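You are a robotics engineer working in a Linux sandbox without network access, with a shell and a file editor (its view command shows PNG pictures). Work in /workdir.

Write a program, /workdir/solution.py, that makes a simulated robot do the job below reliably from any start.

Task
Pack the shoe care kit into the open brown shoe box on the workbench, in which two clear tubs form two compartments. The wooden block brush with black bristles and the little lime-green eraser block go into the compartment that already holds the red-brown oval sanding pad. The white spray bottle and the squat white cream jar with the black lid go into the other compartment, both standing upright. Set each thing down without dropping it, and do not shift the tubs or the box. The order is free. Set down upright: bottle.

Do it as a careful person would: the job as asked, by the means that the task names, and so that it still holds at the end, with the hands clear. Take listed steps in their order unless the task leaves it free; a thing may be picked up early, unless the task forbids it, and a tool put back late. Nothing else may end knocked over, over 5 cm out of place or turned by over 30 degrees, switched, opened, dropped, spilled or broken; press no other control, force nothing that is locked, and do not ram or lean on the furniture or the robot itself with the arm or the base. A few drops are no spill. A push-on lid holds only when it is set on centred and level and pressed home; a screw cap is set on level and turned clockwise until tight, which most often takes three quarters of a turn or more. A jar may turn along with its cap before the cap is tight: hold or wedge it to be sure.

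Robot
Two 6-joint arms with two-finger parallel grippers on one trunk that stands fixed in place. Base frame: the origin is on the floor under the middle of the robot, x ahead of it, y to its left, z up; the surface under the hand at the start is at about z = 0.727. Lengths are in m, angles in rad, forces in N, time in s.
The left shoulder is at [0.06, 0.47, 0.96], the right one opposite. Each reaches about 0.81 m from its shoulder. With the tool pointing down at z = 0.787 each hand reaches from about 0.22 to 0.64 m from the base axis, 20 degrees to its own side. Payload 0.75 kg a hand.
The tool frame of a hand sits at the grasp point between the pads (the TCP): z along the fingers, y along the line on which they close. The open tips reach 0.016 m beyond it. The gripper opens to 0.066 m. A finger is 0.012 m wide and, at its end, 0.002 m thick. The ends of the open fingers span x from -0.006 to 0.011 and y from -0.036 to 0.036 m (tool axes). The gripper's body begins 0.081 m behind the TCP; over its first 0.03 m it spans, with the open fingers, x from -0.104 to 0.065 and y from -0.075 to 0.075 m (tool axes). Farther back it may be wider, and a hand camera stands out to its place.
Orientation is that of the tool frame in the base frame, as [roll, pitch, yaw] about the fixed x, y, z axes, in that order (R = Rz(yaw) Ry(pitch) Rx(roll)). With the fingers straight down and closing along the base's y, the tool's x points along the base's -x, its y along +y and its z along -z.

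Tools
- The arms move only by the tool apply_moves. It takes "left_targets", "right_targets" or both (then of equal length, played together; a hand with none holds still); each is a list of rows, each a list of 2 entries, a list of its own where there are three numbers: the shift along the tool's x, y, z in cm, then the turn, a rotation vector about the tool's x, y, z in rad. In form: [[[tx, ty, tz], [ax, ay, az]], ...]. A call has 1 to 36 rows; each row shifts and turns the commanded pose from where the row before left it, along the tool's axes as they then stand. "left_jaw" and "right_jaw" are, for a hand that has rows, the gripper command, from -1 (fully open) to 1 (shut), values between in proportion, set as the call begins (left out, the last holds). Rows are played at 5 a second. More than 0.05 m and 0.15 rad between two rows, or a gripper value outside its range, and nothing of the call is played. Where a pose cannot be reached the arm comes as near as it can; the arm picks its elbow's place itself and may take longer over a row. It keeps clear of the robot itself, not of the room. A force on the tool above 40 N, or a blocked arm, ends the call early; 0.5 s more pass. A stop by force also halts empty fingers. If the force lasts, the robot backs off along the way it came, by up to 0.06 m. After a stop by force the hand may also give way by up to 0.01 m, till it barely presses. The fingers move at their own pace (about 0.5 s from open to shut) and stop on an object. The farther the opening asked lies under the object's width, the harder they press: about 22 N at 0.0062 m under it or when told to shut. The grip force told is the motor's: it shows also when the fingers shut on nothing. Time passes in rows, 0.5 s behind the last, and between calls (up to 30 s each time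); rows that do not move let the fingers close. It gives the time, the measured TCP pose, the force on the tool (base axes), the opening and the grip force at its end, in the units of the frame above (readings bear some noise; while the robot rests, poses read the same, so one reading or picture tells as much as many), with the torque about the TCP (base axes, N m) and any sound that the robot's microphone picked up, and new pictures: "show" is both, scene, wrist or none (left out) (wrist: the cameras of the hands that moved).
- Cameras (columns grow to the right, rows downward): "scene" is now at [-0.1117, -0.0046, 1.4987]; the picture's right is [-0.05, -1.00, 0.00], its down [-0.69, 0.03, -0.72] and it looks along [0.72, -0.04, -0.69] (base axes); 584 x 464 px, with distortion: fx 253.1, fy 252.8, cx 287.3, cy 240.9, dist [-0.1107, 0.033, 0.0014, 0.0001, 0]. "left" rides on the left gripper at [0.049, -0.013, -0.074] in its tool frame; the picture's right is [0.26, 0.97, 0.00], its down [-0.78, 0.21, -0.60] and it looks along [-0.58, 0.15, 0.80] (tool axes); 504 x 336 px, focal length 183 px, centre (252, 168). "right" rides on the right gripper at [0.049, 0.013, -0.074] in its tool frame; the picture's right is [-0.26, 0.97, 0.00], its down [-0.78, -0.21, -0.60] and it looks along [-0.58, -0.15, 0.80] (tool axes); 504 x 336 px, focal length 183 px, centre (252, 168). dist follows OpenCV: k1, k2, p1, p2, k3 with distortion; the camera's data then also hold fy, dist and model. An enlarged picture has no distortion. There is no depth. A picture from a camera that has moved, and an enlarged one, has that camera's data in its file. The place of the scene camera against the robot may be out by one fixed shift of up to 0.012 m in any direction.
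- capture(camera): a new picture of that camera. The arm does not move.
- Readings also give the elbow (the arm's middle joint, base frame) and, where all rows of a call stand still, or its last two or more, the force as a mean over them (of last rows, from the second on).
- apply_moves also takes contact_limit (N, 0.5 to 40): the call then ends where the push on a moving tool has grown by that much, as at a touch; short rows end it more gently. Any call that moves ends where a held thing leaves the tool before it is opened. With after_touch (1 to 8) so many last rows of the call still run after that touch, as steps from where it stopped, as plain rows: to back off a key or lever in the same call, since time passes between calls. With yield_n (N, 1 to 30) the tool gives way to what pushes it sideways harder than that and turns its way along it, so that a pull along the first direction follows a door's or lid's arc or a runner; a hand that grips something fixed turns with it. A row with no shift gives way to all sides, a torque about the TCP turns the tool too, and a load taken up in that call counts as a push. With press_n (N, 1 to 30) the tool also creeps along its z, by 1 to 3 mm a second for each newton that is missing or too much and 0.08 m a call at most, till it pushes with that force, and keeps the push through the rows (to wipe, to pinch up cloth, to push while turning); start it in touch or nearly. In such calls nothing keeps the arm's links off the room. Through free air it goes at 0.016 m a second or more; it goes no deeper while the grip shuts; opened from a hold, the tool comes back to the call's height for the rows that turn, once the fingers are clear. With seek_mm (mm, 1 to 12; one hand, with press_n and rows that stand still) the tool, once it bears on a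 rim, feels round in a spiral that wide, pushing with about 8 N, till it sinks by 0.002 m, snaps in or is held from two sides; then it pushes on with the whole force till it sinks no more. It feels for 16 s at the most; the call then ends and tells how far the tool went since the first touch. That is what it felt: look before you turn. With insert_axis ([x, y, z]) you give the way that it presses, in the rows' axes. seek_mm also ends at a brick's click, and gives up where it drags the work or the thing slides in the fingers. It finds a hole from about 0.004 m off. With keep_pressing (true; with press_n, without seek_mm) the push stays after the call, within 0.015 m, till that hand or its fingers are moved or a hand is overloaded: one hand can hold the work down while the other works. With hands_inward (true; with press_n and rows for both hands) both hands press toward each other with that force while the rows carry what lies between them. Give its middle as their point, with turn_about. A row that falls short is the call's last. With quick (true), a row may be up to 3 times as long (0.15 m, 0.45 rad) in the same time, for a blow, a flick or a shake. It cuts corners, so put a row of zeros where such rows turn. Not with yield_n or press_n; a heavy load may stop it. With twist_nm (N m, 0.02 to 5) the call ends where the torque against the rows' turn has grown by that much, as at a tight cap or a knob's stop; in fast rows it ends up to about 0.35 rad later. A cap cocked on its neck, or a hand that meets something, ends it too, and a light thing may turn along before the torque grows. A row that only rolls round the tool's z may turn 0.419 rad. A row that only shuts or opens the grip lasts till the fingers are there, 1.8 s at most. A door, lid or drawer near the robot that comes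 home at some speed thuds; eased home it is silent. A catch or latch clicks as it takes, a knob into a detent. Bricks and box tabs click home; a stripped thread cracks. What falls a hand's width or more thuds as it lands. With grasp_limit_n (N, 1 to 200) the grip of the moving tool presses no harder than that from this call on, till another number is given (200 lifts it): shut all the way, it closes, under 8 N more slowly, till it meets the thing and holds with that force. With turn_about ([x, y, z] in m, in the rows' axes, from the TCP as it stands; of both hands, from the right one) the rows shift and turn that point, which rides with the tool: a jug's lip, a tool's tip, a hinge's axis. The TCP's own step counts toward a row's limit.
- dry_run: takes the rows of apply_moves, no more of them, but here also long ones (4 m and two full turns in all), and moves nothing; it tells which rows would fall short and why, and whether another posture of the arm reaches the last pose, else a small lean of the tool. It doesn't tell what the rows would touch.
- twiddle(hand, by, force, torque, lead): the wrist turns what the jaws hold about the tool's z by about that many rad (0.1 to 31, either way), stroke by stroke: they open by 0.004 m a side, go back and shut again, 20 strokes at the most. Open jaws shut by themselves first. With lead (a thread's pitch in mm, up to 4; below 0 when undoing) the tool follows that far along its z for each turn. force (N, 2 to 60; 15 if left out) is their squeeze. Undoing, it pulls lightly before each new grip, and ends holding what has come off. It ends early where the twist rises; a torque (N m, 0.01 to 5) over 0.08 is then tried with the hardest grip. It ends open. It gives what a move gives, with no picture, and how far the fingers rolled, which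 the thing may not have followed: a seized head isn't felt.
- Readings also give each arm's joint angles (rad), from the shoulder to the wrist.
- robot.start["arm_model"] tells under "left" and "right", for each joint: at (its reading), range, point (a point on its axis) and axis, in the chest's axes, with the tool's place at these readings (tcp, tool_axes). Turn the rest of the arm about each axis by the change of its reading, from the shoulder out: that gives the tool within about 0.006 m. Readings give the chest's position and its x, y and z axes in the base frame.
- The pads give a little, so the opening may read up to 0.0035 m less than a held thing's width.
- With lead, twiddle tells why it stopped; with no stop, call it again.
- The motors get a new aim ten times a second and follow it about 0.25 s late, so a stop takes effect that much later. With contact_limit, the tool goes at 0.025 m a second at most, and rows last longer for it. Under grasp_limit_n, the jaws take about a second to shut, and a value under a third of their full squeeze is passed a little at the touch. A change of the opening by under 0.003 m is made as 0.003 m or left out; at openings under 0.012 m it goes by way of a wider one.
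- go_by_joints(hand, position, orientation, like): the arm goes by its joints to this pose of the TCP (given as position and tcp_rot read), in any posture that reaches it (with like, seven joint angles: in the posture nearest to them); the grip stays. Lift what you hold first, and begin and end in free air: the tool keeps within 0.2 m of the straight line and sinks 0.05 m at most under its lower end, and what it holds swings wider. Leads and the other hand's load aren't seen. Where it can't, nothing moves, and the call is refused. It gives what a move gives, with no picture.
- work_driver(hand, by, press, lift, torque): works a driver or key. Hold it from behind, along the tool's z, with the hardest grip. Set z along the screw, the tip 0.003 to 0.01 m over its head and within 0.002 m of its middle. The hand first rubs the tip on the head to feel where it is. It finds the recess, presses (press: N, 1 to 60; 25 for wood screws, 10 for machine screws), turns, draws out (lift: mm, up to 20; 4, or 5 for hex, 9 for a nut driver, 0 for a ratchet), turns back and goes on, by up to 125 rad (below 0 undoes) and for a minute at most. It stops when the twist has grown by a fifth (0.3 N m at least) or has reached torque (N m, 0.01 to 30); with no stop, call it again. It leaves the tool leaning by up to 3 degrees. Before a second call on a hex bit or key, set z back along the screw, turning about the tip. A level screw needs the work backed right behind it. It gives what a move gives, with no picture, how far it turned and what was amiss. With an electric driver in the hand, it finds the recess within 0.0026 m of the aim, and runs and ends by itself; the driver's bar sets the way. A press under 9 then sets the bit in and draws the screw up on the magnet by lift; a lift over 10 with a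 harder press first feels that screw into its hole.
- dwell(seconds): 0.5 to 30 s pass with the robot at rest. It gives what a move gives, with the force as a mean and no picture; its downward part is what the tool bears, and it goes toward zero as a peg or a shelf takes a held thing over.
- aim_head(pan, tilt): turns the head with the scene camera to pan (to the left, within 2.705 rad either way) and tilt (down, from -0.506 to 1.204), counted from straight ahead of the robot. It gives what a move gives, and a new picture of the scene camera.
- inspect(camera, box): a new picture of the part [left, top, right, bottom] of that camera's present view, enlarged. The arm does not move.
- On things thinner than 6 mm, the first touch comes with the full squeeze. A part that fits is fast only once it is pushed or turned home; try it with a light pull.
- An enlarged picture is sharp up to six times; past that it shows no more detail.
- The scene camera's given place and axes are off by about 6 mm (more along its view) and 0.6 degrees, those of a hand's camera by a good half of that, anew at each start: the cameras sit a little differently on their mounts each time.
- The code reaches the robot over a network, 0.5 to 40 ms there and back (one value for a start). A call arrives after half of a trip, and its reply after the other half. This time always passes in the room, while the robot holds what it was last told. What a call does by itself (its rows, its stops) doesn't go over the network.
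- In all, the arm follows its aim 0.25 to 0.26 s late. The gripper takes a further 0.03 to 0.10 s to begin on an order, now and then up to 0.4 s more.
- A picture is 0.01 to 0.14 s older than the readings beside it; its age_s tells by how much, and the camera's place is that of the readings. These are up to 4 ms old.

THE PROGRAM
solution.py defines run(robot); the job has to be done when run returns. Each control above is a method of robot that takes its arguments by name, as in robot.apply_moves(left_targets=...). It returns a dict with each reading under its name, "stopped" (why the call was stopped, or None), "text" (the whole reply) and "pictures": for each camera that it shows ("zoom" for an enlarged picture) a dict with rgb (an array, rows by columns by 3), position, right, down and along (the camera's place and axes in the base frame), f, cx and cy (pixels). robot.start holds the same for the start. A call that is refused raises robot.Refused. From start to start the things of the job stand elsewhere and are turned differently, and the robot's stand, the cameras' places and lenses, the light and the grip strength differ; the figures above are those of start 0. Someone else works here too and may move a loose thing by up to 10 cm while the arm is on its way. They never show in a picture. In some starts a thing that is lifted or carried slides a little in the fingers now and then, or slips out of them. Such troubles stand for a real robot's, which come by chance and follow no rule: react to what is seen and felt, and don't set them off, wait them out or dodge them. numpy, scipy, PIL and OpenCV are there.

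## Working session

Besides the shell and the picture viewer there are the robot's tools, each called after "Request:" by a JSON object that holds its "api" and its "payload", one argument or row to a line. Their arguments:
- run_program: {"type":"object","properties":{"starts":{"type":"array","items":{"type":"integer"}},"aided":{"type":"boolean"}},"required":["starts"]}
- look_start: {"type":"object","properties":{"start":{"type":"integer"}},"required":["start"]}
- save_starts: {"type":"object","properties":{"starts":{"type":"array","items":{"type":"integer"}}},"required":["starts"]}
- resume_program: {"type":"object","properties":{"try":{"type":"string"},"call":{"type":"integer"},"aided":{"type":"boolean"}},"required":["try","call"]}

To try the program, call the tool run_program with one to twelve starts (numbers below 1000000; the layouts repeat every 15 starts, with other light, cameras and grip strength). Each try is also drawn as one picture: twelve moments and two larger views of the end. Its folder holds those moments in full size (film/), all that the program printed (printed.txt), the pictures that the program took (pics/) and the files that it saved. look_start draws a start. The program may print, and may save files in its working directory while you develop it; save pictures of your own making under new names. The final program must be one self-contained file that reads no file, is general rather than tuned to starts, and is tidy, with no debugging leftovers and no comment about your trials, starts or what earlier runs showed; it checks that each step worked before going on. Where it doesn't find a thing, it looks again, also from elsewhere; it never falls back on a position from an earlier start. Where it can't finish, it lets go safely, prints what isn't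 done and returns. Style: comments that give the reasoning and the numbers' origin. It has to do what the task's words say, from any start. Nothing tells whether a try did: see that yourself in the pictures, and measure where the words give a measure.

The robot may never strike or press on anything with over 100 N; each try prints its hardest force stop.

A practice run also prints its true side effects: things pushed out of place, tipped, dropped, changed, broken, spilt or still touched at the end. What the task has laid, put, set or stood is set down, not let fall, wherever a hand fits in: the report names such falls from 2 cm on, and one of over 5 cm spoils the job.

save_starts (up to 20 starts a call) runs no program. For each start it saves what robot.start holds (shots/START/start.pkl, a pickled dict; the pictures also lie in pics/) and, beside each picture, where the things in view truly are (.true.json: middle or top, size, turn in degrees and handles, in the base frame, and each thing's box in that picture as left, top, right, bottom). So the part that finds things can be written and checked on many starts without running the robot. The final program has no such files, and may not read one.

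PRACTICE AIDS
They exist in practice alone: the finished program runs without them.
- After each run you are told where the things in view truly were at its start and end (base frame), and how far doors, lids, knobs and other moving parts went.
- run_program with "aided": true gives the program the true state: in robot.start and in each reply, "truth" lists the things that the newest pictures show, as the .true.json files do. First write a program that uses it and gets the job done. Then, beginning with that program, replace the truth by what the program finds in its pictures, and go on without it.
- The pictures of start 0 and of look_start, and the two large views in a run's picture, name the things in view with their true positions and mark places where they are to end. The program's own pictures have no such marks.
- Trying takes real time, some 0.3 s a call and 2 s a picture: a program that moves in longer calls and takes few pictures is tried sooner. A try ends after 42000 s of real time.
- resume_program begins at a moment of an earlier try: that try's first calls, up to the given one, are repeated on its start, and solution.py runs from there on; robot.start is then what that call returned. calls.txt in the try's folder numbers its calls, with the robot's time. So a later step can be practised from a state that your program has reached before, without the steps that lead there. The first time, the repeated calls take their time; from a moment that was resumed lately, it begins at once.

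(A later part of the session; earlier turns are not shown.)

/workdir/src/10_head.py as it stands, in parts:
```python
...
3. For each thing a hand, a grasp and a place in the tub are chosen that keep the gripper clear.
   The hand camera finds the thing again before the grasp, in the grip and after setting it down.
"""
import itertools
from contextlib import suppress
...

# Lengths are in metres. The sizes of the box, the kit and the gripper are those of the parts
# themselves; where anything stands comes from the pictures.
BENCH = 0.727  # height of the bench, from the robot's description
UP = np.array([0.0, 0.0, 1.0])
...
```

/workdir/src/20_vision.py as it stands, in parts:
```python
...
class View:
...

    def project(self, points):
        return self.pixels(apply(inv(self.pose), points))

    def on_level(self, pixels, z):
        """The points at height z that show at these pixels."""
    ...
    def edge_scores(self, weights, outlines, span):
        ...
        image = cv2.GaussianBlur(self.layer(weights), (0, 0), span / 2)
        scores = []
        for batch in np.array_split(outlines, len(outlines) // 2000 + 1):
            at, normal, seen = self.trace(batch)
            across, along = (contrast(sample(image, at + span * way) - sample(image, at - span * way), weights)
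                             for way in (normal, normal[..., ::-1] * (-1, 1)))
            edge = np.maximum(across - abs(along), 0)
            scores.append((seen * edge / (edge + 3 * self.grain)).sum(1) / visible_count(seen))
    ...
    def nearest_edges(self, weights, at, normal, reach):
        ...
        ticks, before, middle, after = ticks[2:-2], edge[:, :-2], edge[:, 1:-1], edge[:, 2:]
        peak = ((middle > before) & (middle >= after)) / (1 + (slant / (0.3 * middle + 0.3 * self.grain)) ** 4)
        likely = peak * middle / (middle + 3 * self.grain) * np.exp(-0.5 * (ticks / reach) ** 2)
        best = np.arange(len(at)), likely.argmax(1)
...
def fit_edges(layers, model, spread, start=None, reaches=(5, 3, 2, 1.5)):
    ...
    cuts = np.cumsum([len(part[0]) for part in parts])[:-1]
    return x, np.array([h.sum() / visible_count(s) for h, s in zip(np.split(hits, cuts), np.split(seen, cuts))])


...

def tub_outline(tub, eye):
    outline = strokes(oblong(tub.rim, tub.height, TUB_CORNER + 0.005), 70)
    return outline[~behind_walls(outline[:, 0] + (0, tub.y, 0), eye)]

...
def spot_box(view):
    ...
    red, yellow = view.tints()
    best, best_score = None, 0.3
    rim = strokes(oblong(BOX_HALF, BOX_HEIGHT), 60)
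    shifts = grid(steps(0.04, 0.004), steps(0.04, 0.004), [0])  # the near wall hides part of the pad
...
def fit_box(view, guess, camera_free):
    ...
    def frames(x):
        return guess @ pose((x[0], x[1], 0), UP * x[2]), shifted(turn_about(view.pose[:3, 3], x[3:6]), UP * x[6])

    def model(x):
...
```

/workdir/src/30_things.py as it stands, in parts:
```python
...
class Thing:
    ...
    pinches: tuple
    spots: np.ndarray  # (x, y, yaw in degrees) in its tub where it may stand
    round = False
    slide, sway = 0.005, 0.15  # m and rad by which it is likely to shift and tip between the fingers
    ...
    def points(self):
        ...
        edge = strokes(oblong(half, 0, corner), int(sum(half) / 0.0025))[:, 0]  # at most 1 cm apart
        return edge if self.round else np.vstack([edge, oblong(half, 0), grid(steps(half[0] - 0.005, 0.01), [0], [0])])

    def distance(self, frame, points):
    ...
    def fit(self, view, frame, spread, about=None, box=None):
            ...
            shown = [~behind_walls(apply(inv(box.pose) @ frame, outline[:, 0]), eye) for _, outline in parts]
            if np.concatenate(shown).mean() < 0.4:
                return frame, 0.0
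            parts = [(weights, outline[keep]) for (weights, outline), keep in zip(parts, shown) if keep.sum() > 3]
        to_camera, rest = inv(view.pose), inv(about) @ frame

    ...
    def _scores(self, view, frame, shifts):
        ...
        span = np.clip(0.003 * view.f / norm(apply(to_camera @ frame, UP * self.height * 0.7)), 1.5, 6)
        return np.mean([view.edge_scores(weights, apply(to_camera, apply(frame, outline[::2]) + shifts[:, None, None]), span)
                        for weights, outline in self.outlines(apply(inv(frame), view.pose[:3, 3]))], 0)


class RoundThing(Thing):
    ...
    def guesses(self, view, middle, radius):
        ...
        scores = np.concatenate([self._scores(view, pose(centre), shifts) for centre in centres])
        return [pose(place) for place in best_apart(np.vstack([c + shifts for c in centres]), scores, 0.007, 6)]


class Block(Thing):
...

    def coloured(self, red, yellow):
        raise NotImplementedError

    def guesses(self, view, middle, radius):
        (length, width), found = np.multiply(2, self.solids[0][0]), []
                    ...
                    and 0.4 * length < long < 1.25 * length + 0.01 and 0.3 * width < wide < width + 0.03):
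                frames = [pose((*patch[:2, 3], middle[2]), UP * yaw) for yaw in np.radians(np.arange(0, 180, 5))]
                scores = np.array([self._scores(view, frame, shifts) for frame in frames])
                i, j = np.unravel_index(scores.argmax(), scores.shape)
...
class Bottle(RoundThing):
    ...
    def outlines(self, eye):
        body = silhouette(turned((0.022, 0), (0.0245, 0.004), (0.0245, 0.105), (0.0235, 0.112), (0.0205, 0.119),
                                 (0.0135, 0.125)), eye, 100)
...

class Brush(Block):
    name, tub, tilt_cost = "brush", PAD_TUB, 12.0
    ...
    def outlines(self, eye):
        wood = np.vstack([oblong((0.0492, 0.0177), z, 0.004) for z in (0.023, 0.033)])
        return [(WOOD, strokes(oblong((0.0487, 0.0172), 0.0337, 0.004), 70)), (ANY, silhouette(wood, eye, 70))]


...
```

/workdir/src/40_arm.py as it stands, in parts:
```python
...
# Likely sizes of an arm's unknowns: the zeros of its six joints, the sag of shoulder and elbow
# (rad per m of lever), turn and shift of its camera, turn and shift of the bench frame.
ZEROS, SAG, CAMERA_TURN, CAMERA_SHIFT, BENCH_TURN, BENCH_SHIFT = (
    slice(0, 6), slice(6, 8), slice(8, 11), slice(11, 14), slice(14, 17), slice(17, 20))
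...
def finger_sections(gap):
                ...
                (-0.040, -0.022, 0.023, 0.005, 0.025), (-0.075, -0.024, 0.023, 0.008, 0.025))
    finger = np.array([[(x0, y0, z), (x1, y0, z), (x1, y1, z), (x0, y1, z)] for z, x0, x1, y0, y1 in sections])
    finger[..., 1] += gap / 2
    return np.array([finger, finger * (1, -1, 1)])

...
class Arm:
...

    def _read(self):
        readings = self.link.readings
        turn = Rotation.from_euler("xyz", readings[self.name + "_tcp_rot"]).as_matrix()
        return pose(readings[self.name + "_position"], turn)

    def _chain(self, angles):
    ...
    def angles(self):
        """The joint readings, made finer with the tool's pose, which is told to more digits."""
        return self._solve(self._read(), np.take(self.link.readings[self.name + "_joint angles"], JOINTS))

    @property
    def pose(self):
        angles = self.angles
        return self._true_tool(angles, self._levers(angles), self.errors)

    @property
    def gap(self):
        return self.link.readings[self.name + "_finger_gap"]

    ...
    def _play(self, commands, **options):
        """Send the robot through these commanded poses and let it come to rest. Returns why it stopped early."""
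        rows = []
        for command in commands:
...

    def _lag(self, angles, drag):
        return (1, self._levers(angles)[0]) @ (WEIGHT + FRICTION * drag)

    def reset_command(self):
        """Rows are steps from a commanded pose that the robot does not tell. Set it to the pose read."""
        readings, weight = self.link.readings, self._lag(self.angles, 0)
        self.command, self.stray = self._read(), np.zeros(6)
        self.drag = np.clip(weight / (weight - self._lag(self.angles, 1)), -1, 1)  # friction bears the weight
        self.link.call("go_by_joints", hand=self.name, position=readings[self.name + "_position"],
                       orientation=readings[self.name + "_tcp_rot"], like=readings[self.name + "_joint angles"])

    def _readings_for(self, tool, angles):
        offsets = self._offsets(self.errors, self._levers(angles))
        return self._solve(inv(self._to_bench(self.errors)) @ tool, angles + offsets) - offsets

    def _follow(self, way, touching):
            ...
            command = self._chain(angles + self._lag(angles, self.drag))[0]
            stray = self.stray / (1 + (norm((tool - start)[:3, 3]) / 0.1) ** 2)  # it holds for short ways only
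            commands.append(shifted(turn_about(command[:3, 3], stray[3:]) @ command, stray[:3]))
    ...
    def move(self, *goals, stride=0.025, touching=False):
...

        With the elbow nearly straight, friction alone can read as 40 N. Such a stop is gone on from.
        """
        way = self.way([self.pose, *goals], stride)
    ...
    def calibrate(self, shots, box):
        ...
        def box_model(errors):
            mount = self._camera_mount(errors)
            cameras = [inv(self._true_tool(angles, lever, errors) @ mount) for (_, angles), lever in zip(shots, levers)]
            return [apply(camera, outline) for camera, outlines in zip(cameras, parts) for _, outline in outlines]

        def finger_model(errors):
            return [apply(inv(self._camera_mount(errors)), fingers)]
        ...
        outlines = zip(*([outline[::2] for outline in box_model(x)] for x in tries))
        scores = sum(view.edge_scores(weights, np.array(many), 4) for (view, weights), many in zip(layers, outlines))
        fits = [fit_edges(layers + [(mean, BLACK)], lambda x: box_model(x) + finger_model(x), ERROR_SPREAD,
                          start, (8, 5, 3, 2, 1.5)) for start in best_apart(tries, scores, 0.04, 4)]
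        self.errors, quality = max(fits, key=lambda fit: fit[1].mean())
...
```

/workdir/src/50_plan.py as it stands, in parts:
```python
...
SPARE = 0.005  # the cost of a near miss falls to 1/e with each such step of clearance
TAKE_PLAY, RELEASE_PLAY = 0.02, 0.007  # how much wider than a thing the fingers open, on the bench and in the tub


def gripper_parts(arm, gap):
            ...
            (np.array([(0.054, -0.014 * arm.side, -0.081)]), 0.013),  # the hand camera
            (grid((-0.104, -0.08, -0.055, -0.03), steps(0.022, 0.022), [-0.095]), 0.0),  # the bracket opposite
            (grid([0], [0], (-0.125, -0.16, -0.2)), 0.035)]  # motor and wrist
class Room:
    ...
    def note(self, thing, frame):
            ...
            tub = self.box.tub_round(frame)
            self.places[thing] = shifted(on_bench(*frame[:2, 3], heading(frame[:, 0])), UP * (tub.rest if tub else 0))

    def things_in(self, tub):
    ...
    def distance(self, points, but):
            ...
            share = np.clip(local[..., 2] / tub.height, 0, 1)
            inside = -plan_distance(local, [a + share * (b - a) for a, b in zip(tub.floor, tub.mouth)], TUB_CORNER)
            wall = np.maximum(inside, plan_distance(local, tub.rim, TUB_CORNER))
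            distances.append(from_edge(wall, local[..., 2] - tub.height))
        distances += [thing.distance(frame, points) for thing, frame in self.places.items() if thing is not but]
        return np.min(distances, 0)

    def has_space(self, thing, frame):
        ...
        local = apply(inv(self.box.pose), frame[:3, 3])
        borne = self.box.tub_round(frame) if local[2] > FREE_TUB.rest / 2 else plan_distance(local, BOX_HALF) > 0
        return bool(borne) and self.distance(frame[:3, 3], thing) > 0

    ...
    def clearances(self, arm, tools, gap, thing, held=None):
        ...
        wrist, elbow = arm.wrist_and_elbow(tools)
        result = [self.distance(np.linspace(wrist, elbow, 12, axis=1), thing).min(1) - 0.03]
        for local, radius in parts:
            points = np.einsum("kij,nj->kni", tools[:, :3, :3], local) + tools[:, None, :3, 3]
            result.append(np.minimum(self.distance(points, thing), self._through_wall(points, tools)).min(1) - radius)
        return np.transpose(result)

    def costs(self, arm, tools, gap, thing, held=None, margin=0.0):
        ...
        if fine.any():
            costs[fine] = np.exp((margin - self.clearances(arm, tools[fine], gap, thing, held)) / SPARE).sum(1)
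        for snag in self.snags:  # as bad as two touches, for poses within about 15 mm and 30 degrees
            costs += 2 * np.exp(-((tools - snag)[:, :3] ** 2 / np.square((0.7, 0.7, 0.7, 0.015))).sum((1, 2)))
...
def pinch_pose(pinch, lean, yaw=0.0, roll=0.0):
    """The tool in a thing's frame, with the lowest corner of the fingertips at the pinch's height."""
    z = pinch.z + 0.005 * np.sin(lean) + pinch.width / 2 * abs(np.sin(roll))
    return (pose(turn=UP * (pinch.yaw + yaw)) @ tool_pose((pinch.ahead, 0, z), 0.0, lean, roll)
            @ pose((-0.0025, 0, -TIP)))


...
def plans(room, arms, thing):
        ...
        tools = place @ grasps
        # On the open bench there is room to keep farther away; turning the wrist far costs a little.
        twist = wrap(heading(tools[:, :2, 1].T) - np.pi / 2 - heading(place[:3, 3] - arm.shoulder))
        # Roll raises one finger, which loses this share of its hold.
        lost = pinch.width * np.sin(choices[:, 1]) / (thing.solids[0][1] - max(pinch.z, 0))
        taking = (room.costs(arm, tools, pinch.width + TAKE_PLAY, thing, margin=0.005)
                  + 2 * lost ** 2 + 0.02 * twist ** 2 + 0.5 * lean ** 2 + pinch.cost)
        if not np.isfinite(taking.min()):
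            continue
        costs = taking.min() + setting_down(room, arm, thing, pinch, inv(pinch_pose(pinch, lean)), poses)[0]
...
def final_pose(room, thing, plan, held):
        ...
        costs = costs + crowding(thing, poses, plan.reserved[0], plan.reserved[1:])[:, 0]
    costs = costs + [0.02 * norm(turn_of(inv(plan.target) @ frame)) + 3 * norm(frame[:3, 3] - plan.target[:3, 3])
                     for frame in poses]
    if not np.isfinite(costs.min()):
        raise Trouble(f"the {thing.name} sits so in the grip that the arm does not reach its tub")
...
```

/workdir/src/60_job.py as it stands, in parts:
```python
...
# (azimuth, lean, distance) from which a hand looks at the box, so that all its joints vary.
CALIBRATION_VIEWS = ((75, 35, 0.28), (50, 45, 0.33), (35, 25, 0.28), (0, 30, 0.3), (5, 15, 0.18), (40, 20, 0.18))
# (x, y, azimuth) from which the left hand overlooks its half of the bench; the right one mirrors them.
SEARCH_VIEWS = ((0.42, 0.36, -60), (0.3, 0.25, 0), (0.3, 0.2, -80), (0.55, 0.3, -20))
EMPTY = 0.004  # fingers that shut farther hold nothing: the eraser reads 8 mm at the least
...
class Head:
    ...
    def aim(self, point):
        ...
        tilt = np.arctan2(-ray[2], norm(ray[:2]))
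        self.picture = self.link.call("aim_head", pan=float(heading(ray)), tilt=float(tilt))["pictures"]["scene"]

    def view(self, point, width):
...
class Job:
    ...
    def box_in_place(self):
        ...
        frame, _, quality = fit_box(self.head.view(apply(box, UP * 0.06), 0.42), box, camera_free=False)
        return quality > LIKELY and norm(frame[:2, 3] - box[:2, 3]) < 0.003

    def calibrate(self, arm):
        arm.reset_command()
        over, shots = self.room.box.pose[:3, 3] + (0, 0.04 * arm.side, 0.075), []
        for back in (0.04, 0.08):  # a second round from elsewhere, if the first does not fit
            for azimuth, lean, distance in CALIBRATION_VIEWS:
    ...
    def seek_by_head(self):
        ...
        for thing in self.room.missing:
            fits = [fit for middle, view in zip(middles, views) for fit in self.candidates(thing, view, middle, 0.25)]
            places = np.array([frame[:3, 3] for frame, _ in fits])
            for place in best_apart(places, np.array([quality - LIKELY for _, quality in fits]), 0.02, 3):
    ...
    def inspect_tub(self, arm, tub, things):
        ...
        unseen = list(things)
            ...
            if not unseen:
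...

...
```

```bash
cd /workdir && rm -rf dev/src_019 && cp -r src dev/src_019 && PYTHONPATH=dev python -B - <<'E'
from ed import edit
edit('src/10_head.py',
('''   The hand camera finds the thing again before the grasp, in the grip and after setting it down.
''','''   The hand camera finds the thing again before the grasp, in the grip and after setting it down.
4. Where a check fails, the hand sets down what it holds, and the thing is sought and tried anew.
'''),
('''# Lengths are in metres. The sizes of the box, the kit and the gripper are those of the parts
# themselves; where anything stands comes from the pictures.
''','''# Lengths are in metres. The sizes of the box, the kit and the gripper are measured on the parts
# themselves; where anything stands comes from the pictures.
'''))
edit('src/20_vision.py',
('''            across, along = (contrast(sample(image, at + span * way) - sample(image, at - span * way), weights)
                             for way in (normal, normal[..., ::-1] * (-1, 1)))
''','''            across, along = (contrast(sample(image, at + way) - sample(image, at - way), weights)
                             for way in (span * normal, span * normal[..., ::-1] * (-1, 1)))
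'''),
('''        peak = ((middle > before) & (middle >= after)) / (1 + (slant / (0.3 * middle + 0.3 * self.grain)) ** 4)
''','''        peak = ((middle > before) & (middle >= after)) / (1 + (slant / 0.3 / (middle + self.grain)) ** 4)
'''),
('''    return x, np.array([h.sum() / visible_count(s) for h, s in zip(np.split(hits, cuts), np.split(seen, cuts))])
''','''    shares = [h.sum() / visible_count(s) for h, s in zip(np.split(hits, cuts), np.split(seen, cuts))]
    return x, np.array(shares)
'''),
('''        return guess @ pose((x[0], x[1], 0), UP * x[2]), shifted(turn_about(view.pose[:3, 3], x[3:6]), UP * x[6])
''','''        correction = shifted(turn_about(view.pose[:3, 3], x[3:6]), UP * x[6])
        return guess @ pose((x[0], x[1], 0), UP * x[2]), correction
'''),
('''def tub_outline(tub, eye):
''','''def tub_outline(tub, eye):
    """What the box's walls leave in sight of a tub's lip."""
'''),
('''    best, best_score = None, 0.3
''','''    best, best_score = None, 0.3  # under that, the rim lies on no real edge
'''))
edit('src/30_things.py',
('''        return edge if self.round else np.vstack([edge, oblong(half, 0), grid(steps(half[0] - 0.005, 0.01), [0], [0])])
''','''        spine = grid(steps(half[0] - 0.005, 0.01), [0], [0])
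        return edge if self.round else np.vstack([edge, oblong(half, 0), spine])
'''),
('''            if np.concatenate(shown).mean() < 0.4:
                return frame, 0.0
            parts = [(weights, outline[keep]) for (weights, outline), keep in zip(parts, shown) if keep.sum() > 3]
''','''            if np.concatenate(shown).mean() < 0.4:  # too little to tell it from a stray edge
                return frame, 0.0
            parts = [(weights, outline[keep]) for (weights, outline), keep in zip(parts, shown)
                     if keep.sum() > 3]
'''),
('''        return np.mean([view.edge_scores(weights, apply(to_camera, apply(frame, outline[::2]) + shifts[:, None, None]), span)
                        for weights, outline in self.outlines(apply(inv(frame), view.pose[:3, 3]))], 0)
''','''        scores = []
        for weights, outline in self.outlines(apply(inv(frame), view.pose[:3, 3])):
            outlines = apply(to_camera, apply(frame, outline[::2]) + shifts[:, None, None])
            scores.append(view.edge_scores(weights, outlines, span))
        return np.mean(scores, 0)
'''),
('''        return [pose(place) for place in best_apart(np.vstack([c + shifts for c in centres]), scores, 0.007, 6)]
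''','''        places = np.vstack([centre + shifts for centre in centres])
        return [pose(place) for place in best_apart(places, scores, 0.007, 6)]
'''),
('''    def coloured(self, red, yellow):
        raise NotImplementedError
''','''    def coloured(self, red, yellow):
        """Which pixels have its colour, from View.tints. The bounds are wide, to suit any light."""
        raise NotImplementedError
'''),
('''                frames = [pose((*patch[:2, 3], middle[2]), UP * yaw) for yaw in np.radians(np.arange(0, 180, 5))]
''','''                frames = [pose((*patch[:2, 3], middle[2]), UP * yaw) for yaw in np.radians(range(0, 180, 5))]
'''),
('''        body = silhouette(turned((0.022, 0), (0.0245''','''class Brush''','''        shoulder = (0.0245, 0.105), (0.0235, 0.112), (0.0205, 0.119), (0.0135, 0.125)
        body = silhouette(turned((0.022, 0), (0.0245, 0.004), *shoulder), eye, 100)
        collar = silhouette(turned((0.0135, 0.126), (0.0135, 0.140)), eye, 40)
        if norm(eye[:2]) <= 0.035:  # from straight above only two rings show
            return [(ANY, body), (BLACK, collar)]
        low = body[:, 0, 2] < 0.09  # scored apart, the shoulder counts as much as the long straight sides
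        return [(ANY, body[low]), (ANY, body[~low]), (BLACK, collar[collar[:, 0, 2] < 0.135])]


'''),
('''        return [(WOOD, strokes(oblong((0.0487, 0.0172), 0.0337, 0.004), 70)), (ANY, silhouette(wood, eye, 70))]
''','''        back = strokes(oblong((0.0487, 0.0172), 0.0337, 0.004), 70)
        return [(WOOD, back), (ANY, silhouette(wood, eye, 70))]
'''),
('''    spots: np.ndarray  # (x, y, yaw in degrees) in its tub where it may stand
''','''    spots: np.ndarray  # (x, y, yaw in degrees) where it may stand: on its tub's floor, with room for a second
'''))
edit('src/40_arm.py',
('''    finger = np.array([[(x0, y0, z), (x1, y0, z), (x1, y1, z), (x0, y1, z)] for z, x0, x1, y0, y1 in sections])
''','''    finger = np.array([[(x0, y0, z), (x1, y0, z), (x1, y1, z), (x0, y1, z)]
                       for z, x0, x1, y0, y1 in sections])
'''),
('''        """Send the robot through these commanded poses and let it come to rest. Returns why it stopped early."""
''','''        """Send the robot through these commanded poses and let it come to rest. Returns any stop's reason."""
'''),
('''        self.link.call("go_by_joints", hand=self.name, position=readings[self.name + "_position"],
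                       orientation=readings[self.name + "_tcp_rot"], like=readings[self.name + "_joint angles"])
''','''        self.link.call("go_by_joints", hand=self.name, like=readings[self.name + "_joint angles"],
                       position=readings[self.name + "_position"], orientation=readings[self.name + "_tcp_rot"])
'''),
('''  # it holds for short ways only''','''  # true for short ways only'''),
('''            cameras = [inv(self._true_tool(angles, lever, errors) @ mount) for''','''        def finger_model''','''            tools = [self._true_tool(angles, lever, errors) for (_, angles), lever in zip(shots, levers)]
            return [apply(to_camera, outline)
                    for to_camera, outlines in zip(inv(tools @ mount), parts) for _, outline in outlines]

'''),
('''        scores = sum(view.edge_scores(weights, np.array(many), 4) for (view, weights), many in zip(layers, outlines))
''','''        scores = sum(view.edge_scores(weights, np.array(many), 4)
                     for (view, weights), many in zip(layers, outlines))
'''),
('''# (rad per m of lever), turn and shift of its camera, turn and shift of the bench frame.
''','''# (rad per m of lever), turn and shift of its camera, turn and shift of the bench frame. They follow
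# the robot's description: the hand is out by 2 to 6 degrees, its camera by 0.35 degrees and 4 mm.
'''),
# one accessor for this arm's readings
('''    def _read(self):
        readings = self.link.readings
        turn = Rotation.from_euler("xyz", readings[self.name + "_tcp_rot"]).as_matrix()
        return pose(readings[self.name + "_position"], turn)
''','''    def _reading(self, name):
        return self.link.readings[f"{self.name}_{name}"]

    def _read(self):
        """The tool's pose as the robot tells it."""
        turn = Rotation.from_euler("xyz", self._reading("tcp_rot")).as_matrix()
        return pose(self._reading("position"), turn)
'''),
('''np.take(self.link.readings[self.name + "_joint angles"], JOINTS)''','''np.take(self._reading("joint angles"), JOINTS)'''),
('''self.link.readings[self.name + "_finger_gap"]''','''self._reading("finger_gap")'''),
('''        readings, weight = self.link.readings, self._lag(self.angles, 0)
''','''        weight = self._lag(self.angles, 0)
'''),
('''        self.link.call("go_by_joints"''','''    def _readings_for''','''        self.link.call("go_by_joints", hand=self.name, position=self._reading("position"),
                       orientation=self._reading("tcp_rot"), like=self._reading("joint angles"))

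'''),
('''    def _readings_for(self, tool, angles):
''','''    def _readings_for(self, tool, angles):
        """The joint readings near these at which the tool truly has this pose."""
'''),
('''    def _lag(self, angles, drag):
''','''    def _lag(self, angles, drag):
        """How far each joint stays behind its command."""
'''),
('''    def pose(self):
        angles = self.angles
''','''    def pose(self):
        """Where the tool truly is, in the bench frame."""
        angles = self.angles
'''),
('''        With the elbow nearly straight, friction alone can read as 40 N. Such a stop is gone on from.
''','''        With the elbow bent by under a radian or so, friction alone can read as 40 N, since the force
        is reckoned from the motors. Such a stop is gone on from, three times at most.
'''))
edit('src/50_plan.py',
('''TAKE_PLAY, RELEASE_PLAY = 0.02, 0.007  # how much wider than a thing the fingers open, on the bench and in the tub
''','''TAKE_PLAY = 0.02  # how much wider than a thing the fingers open on the bench
RELEASE_PLAY = 0.007  # the same in the tub, where there is little room
'''),
('''(grid((-0.104, -0.08, -0.055, -0.03), steps(0.022, 0.022), [-0.095]), 0.0),  # the bracket opposite''',
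 '''(grid((-0.104, -0.08, -0.055, -0.03), steps(0.022, 0.022), [-0.095]), 0.0),  # the rear bracket'''),
('''            self.places[thing] = shifted(on_bench(*frame[:2, 3], heading(frame[:, 0])), UP * (tub.rest if tub else 0))
''','''            height = BENCH + (tub.rest if tub else 0)
            self.places[thing] = pose((*frame[:2, 3], height), UP * heading(frame[:, 0]))
'''),
('''            inside = -plan_distance(local, [a + share * (b - a) for a, b in zip(tub.floor, tub.mouth)], TUB_CORNER)
            wall = np.maximum(inside, plan_distance(local, tub.rim, TUB_CORNER))
''','''            hollow = [a + share * (b - a) for a, b in zip(tub.floor, tub.mouth)]
            wall = np.maximum(-plan_distance(local, hollow, TUB_CORNER),
                              plan_distance(local, tub.rim, TUB_CORNER))
'''),
('''        distances += [thing.distance(frame, points) for thing, frame in self.places.items() if thing is not but]
''','''        distances += [thing.distance(at, points) for thing, at in self.places.items() if thing is not but]
'''),
('''        borne = self.box.tub_round(frame) if local[2] > FREE_TUB.rest / 2 else plan_distance(local, BOX_HALF) > 0
''','''        raised = local[2] > FREE_TUB.rest / 2
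        borne = self.box.tub_round(frame) if raised else plan_distance(local, BOX_HALF) > 0
'''),
('''            result.append(np.minimum(self.distance(points, thing), self._through_wall(points, tools)).min(1) - radius)
''','''            distances = np.minimum(self.distance(points, thing), self._through_wall(points, tools))
            result.append(distances.min(1) - radius)
'''),
('''        result = [self.distance(np.linspace(wrist, elbow, 12, axis=1), thing).min(1) - 0.03]
''','''        result = [self.distance(np.linspace(wrist, elbow, 12, axis=1), thing).min(1) - 0.03]  # 6 cm thick
'''),
('''            costs[fine] = np.exp((margin - self.clearances(arm, tools[fine], gap, thing, held)) / SPARE).sum(1)
''','''            clearances = self.clearances(arm, tools[fine], gap, thing, held)
            costs[fine] = np.exp((margin - clearances) / SPARE).sum(1)
'''),
('''        # On the open bench there is room to keep farther away; turning the wrist far costs a little.
''','''        if not np.isfinite(taking.min())''','''        twist = wrap(heading(tools[:, :2, 1].T) - np.pi / 2 - heading(place[:3, 3] - arm.shoulder))
        # Roll raises one finger, which loses this share of its hold.
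        lost = pinch.width * np.sin(choices[:, 1]) / (thing.solids[0][1] - max(pinch.z, 0))
        # On the open bench there is room to keep 5 mm farther off. Twist and lean only break ties.
        taking = (room.costs(arm, tools, pinch.width + TAKE_PLAY, thing, margin=0.005)
                  + 2 * lost ** 2 + 0.02 * twist ** 2 + 0.5 * lean ** 2 + pinch.cost)
'''),
('''    costs = costs + [0.02 * norm''','''    if not np.isfinite(costs.min())''','''    # Other things being equal, keep to the plan.
    costs = costs + [0.02 * norm(turn_of(inv(plan.target) @ frame)) + 3 * norm((frame - plan.target)[:3, 3])
                     for frame in poses]
'''),
('''    """The tool in a thing's frame, with the lowest corner of the fingertips at the pinch's height."""
''','''    """The tool in a thing's frame, with the lowest corner of the fingertips at the pinch's height.

    The tips are 10 mm wide, and their middle lies 2.5 mm beside the tool's axis.
    """
'''))
edit('src/60_job.py',
('''CALIBRATION_VIEWS = ((75, 35, 0.28), (50, 45, 0.33), (35, 25, 0.28), (0, 30, 0.3), (5, 15, 0.18), (40, 20, 0.18))
''','''CALIBRATION_VIEWS = ((75, 35, 0.28), (50, 45, 0.33), (35, 25, 0.28),
                     (0, 30, 0.30), (5, 15, 0.18), (40, 20, 0.18))
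'''),
('''        self.picture = self.link.call("aim_head", pan=float(heading(ray)), tilt=float(tilt))["pictures"]["scene"]
''','''        reply = self.link.call("aim_head", pan=float(heading(ray)), tilt=float(tilt))
        self.picture = reply["pictures"]["scene"]
'''),
('''            fits = [fit for middle, view in zip(middles, views) for fit in self.candidates(thing, view, middle, 0.25)]
''','''            fits = [fit for middle, view in zip(middles, views)
                    for fit in self.candidates(thing, view, middle, 0.25)]
'''),
('''        for azimuth in (10, 80, 45) if tub is PAD_TUB else (80, 45, 10):  # first along the gap between the two
''','''        # The first view is along the gap between the two things, so that neither hides the other.
        for azimuth in (10, 80, 45) if tub is PAD_TUB else (80, 45, 10):
'''),
('''            arm.move(tool_pose((*middle[:2], TRAVEL + 0.02), -arm.side * np.radians(azimuth), 0.15) @ pose((0.04, 0, 0)))
''','''            over = tool_pose((*middle[:2], TRAVEL + 0.02), -arm.side * np.radians(azimuth), 0.15)
            arm.move(over @ pose((0.04, 0, 0)))  # drawn back, as the camera looks past the fingers
'''),
('''            if self.room.clearances(arm, np.array(arm.way(corners, 0.01)), arm.gap, thing, held).min() > 0.025:
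''','''            across = np.array(arm.way(corners, 0.01))
            if self.room.clearances(arm, across, arm.gap, thing, held).min() > 0.025:
'''),
('''        arm = plan.arm
        if not -0.006 < arm.gap - plan.pinch.width < 0.003:  # the pads give by up to 3.5 mm
            raise Trouble(f"the fingers are {arm.gap * 1000:.0f} mm apart, which does not suit the {thing.name}")
''','''        gap = plan.arm.gap
        if not -0.006 < gap - plan.pinch.width < 0.003:  # the pads give by up to 3.5 mm
            raise Trouble(f"the fingers are {gap * 1000:.0f} mm apart, which does not suit the {thing.name}")
'''),
('''        slips = [pose((thing.slide * x, 0, thing.slide * z), (0, thing.sway * tilt, 0)) for x, z, tilt in tries]
''','''        slips = [pose((thing.slide * x, 0, thing.slide * z), (0, thing.sway * y, 0)) for x, z, y in tries]
'''),
('''        unseen = [other.height for other in room.unpacked if''','''        arm.move(shifted(arm.pose, UP * 0.02)''','''        tall = [other for other in room.unpacked if other is not thing and other.height > BOX_HEIGHT]
        unseen = [other.height for other in tall if other in room.missing
                  or not self.follow(other, self.close_view(other, room.places[other]))]
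        lowest = arm.pose[2, 3] + max(unseen, default=0) + 0.02
        # Lift a little at first, so that a poor grip shows while the thing cannot fall far.
'''),
('''        self.travel(arm, shifted(final_pose(room, thing, plan, held), UP * (BOX_HEIGHT + 0.005)), thing, held, lowest)
''','''        over = shifted(final_pose(room, thing, plan, held), UP * (BOX_HEIGHT + 0.005))
        self.travel(arm, over, thing, held, lowest)
'''),
('''    def pack(self, thing):
        room = self.room
''','''    def pack(self, thing):
        """One try at putting a thing into its tub. However it ends, the hand is then empty and clear."""
        room = self.room
'''),
('''        except Trouble:
            if origin is not None:''','''        except Exception:
            if origin is not None:'''),
('''            except Trouble as trouble:
                print(f"Packing''','''            except (Trouble, ValueError, cv2.error) as trouble:  # the last two: a fit with nothing in view
                print(f"Packing'''),
('''    def calibrate(self, arm):
        arm.reset_command()
''','''    def calibrate(self, arm):
        """Take the hand's pictures of the box, from which its arm's errors are found."""
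        arm.reset_command()
'''),
('''        return quality > LIKELY and norm(frame[:2, 3] - box[:2, 3]) < 0.003
''','''        return quality > LIKELY and norm(frame[:2, 3] - box[:2, 3]) < 0.003  # what the tightest plans can bear
'''))
E
awk 'length>110 {print FILENAME":"FNR": "length": "$0}' src/*.py; bash dev/build.sh; python - <<'E'
import ast,re,collections
s=''.join(open(f).read() for f in sorted(__import__('glob').glob('/workdir/src/*.py')))
t=ast.parse(s); names=set()
for n in ast.walk(t):
    if isinstance(n,(ast.FunctionDef,ast.ClassDef)): names.add(n.name)
    if isinstance(n,ast.Name) and isinstance(n.ctx,ast.Store): names.add(n.id)
    if isinstance(n,ast.Attribute) and isinstance(n.ctx,ast.Store): names.add(n.attr)
    if isinstance(n,ast.alias): names.add(n.asname or n.name)
used={n.id for n in ast.walk(t) if isinstance(n,ast.Name) and isinstance(n.ctx,ast.Load)}|{n.attr for n in ast.walk(t) if isinstance(n,ast.Attribute) and isinstance(n.ctx,ast.Load)}
print('unused',names-used)
for f in ast.walk(t):
    if isinstance(f,ast.FunctionDef):
        st={n.id for n in ast.walk(f) if isinstance(n,ast.Name) and isinstance(n.ctx,ast.Store)}|{a.arg for a in f.args.args}
        ld={n.id for n in ast.walk(f) if isinstance(n,ast.Name) and isinstance(n.ctx,ast.Load)}
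        if st-ld-{'_','self'}: print(f.name,st-ld-{'_','self'})
E
```

```text
src/60_job.py:97: 111:         return quality > LIKELY and norm(frame[:2, 3] - box[:2, 3]) < 0.003  # what the tightest plans can bear
unused {'__init__', '_', 'project'}
outlines {'eye'}
guesses {'view', 'radius', 'middle'}
coloured {'red', 'yellow'}
```

```bash
cd /workdir && PYTHONPATH=dev python -B - <<'E'
from ed import edit
edit('src/20_vision.py',('''    def project(self, points):
        return self.pixels(apply(inv(self.pose), points))

''',''))
edit('src/60_job.py',('# what the tightest plans can bear','# the play in a tight plan'))
E
grep -n "project" dev/*.py | head -5; sed -n 1,12p dev/rep.py; bash dev/build.sh
```

```text
dev/lib.py:43:        for u in v.project(np.asarray(P).reshape(-1,3)):
dev/lib.py:46:        u=(v.project(np.asarray(crop[0]))*k).astype(int); h=crop[1]
import sys; sys.path.insert(0,'/workdir/dev')
from lib import *
from numpy.linalg import inv,norm
S=core()
NM={'cream jar':'brown shoe cream jar','spray bottle':'shoe cleaner bottle','brush':'black bristle brush','eraser':'lime eraser block'}
MID={'cream jar':.021,'spray bottle':.069,'brush':.017,'eraser':.0045}
K={k.name:k for k in S.KIT}
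def mm(x): return '('+' '.join('%.1f'%(1e3*v) for v in x)+')'
class Run:
    def __init__(s,name):
        s.name=name; o=pickle.load(open(f'/workdir/runs/{name}/log.pkl','rb')); s.ev=o['ev']; s.views=o['views']; s.start=o['start']
        b=next(e for e in s.ev if e['kind']=='box'); s.box=S.Box.__new__(S.Box); s.box.pose=b['pose']; s.box.tubs=dict(zip((S.PAD_TUB,S.FREE_TUB),b['tubs']))
```

Request:
{"api": "run_program", "payload": {
  "starts": [34,37],
  "aided": true
}}

```text
start 34: the program ran to its end; ended at 393 s after 251 calls; force stops 0; side effects: none; picture: runs/020_start34/film.png
truly, at the start (base frame, m): brown shoe cream jar middle [0.45, 0.24, 0.748], turned -90.0 degrees; suds box top [0.5, 0.07, 0.735], turned -90.0 degrees; black bristle brush middle [0.306, -0.322, 0.744], turned -8.0 degrees; rinse box top [0.5, -0.07, 0.735], turned -90.0 degrees; lime eraser block middle [0.304, -0.178, 0.731], turned 137.0 degrees; shoe cleaner bottle middle [0.291, 0.268, 0.796], turned 8.0 degrees; shoe cleaner spray button middle [0.291, 0.268, 0.886], slid to -0.0 (shut 0.0, open 0.006); shoe cleaner spray top middle [0.291, 0.268, 0.863], turned 8.0 degrees; cream jar lid middle [0.45, 0.24, 0.766], turned -90.0 degrees; soapy water box middle [0.5, 0.07, 0.76], turned -90.0 degrees; rinse water box middle [0.5, -0.07, 0.762], turned -90.0 degrees; brown shoe box middle [0.5, 0.0, 0.78], turned -90.0 degrees; oval sanding pad middle [0.5, -0.07, 0.737], turned -90.0 degrees
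truly, at the end (base frame, m): brown shoe cream jar middle [0.531, 0.065, 0.756], turned -100.0 degrees; suds box top [0.502, 0.069, 0.735], turned -90.0 degrees; black bristle brush middle [0.506, -0.078, 0.756], turned -1.0 degrees; rinse box top [0.501, -0.07, 0.735], turned -90.0 degrees; lime eraser block middle [0.508, -0.046, 0.744], turned -179.0 degrees; shoe cleaner bottle middle [0.467, 0.08, 0.804], turned 59.0 degrees; brown shoe box lid middle [0.34, -0.53, 0.742], turned -90.0 degrees; black trainer middle [0.533, -0.45, 0.779], turned 90.0 degrees; sponge middle [0.535, -0.705, 0.743]
truly, parts that move: shoe cleaner spray button slides from 0 (shut) to 6 (open) mm: -0 at the start, -0 to -0 on the way, -0 at the end; sneaker tongue turns from 0 (shut) to 115 (open) degrees: 6 at the start, 6 to 6 on the way, 6 at the end
Packing the eraser: the eraser is no longer where it was.
robot time 393 s, 251 calls, cpu 57 s

start 37: the program ran to its end; ended at 352 s after 226 calls; force stops 0; side effects: none; picture: runs/020_start37/film.png
truly, at the start (base frame, m): brown shoe cream jar middle [0.45, 0.24, 0.748], turned -90.0 degrees; suds box top [0.5, 0.07, 0.735], turned -90.0 degrees; black bristle brush middle [0.353, -0.247, 0.744], turned 129.0 degrees; rinse box top [0.5, -0.07, 0.735], turned -90.0 degrees; lime eraser block middle [0.314, -0.049, 0.731], turned 151.0 degrees; shoe cleaner bottle middle [0.277, 0.077, 0.796], turned -135.0 degrees; shoe cleaner spray button middle [0.277, 0.077, 0.886], slid to -0.0 (shut 0.0, open 0.006); shoe cleaner spray top middle [0.277, 0.077, 0.863], turned -134.0 degrees; cream jar lid middle [0.45, 0.24, 0.766], turned -90.0 degrees; soapy water box middle [0.5, 0.07, 0.76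], turned -90.0 degrees; brown shoe box middle [0.5, 0.0, 0.78], turned -90.0 degrees; rinse water box middle [0.5, -0.07, 0.762], turned -90.0 degrees; oval sanding pad middle [0.5, -0.07, 0.737], turned -90.0 degrees
truly, at the end (base frame, m): brown shoe cream jar middle [0.533, 0.066, 0.756], turned -81.0 degrees; suds box top [0.501, 0.069, 0.735], turned -90.0 degrees; black bristle brush middle [0.509, -0.077, 0.756], turned 0.0 degrees; rinse box top [0.5, -0.07, 0.735], turned -90.0 degrees; lime eraser block middle [0.503, -0.048, 0.744], turned -179.0 degrees; shoe cleaner bottle middle [0.466, 0.065, 0.804], turned -85.0 degrees; brown shoe box lid middle [0.34, -0.53, 0.742], turned -90.0 degrees; black trainer middle [0.533, -0.45, 0.779], turned 90.0 degrees; sponge middle [0.535, -0.705, 0.743]
truly, parts that move: shoe cleaner spray button slides from 0 (shut) to 6 (open) mm: -0 at the start, -0 to -0 on the way, -0 at the end; sneaker tongue turns from 0 (shut) to 115 (open) degrees: 6 at the start, 6 to 6 on the way, 6 at the end
robot time 352 s, 226 calls, cpu 47 s
```

```bash
cd /workdir && python dev/summ.py 020; sed -i 's/v\.project(np\.asarray(P)\.reshape(-1,3))/_proj(v,np.asarray(P).reshape(-1,3))/; s/v\.project(np\.asarray(crop\[0\]))/_proj(v,np.asarray(crop[0]))/' dev/lib.py && cat >> dev/lib.py <<'E'

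def _proj(v,P):
    T=np.linalg.inv(v.pose); return v.pixels(P@T[:3,:3].T+T[:3,3])
E
bash dev/build.sh clean; wc solution.py; tail -5 solution.py; grep -n -i "truth\|pickle\|open(\|trial\|start [0-9]" solution.py; python -c "
import random; random.seed(5)
print([random.randrange(10000,66000)*15+k for k in range(15)]); print([random.randrange(10000,66000)*15+k for k in range(15)])"
```

```text
== 020_start34
cal right q0.67 [ 0.2  0.  -0.1  0.5 -1.1 -0.4] [-3  2  1 -9  5 -5 -4  3  1 13  1  4  4  3]
96 fit eraser v37 q0.78 err (-2.6 -15.6 4.2) yaw -0.4 confirm<track
96 TROUBLE the eraser is no longer where it was ['track', 'take', 'pack']
== 020_start37
 1588 10017 78767 solution.py
            print(f"Not done: the {thing.name} is not in its compartment.")


def run(robot):
    Job(robot).run()
[762330, 401101, 879197, 502443, 931699, 828740, 977241, 877342, 790973, 671049, 178510, 976106, 607737, 912808, 394829]
[787965, 200971, 304187, 261288, 515479, 611105, 392391, 524302, 684533, 250239, 714205, 395111, 162897, 868783, 363059]
```

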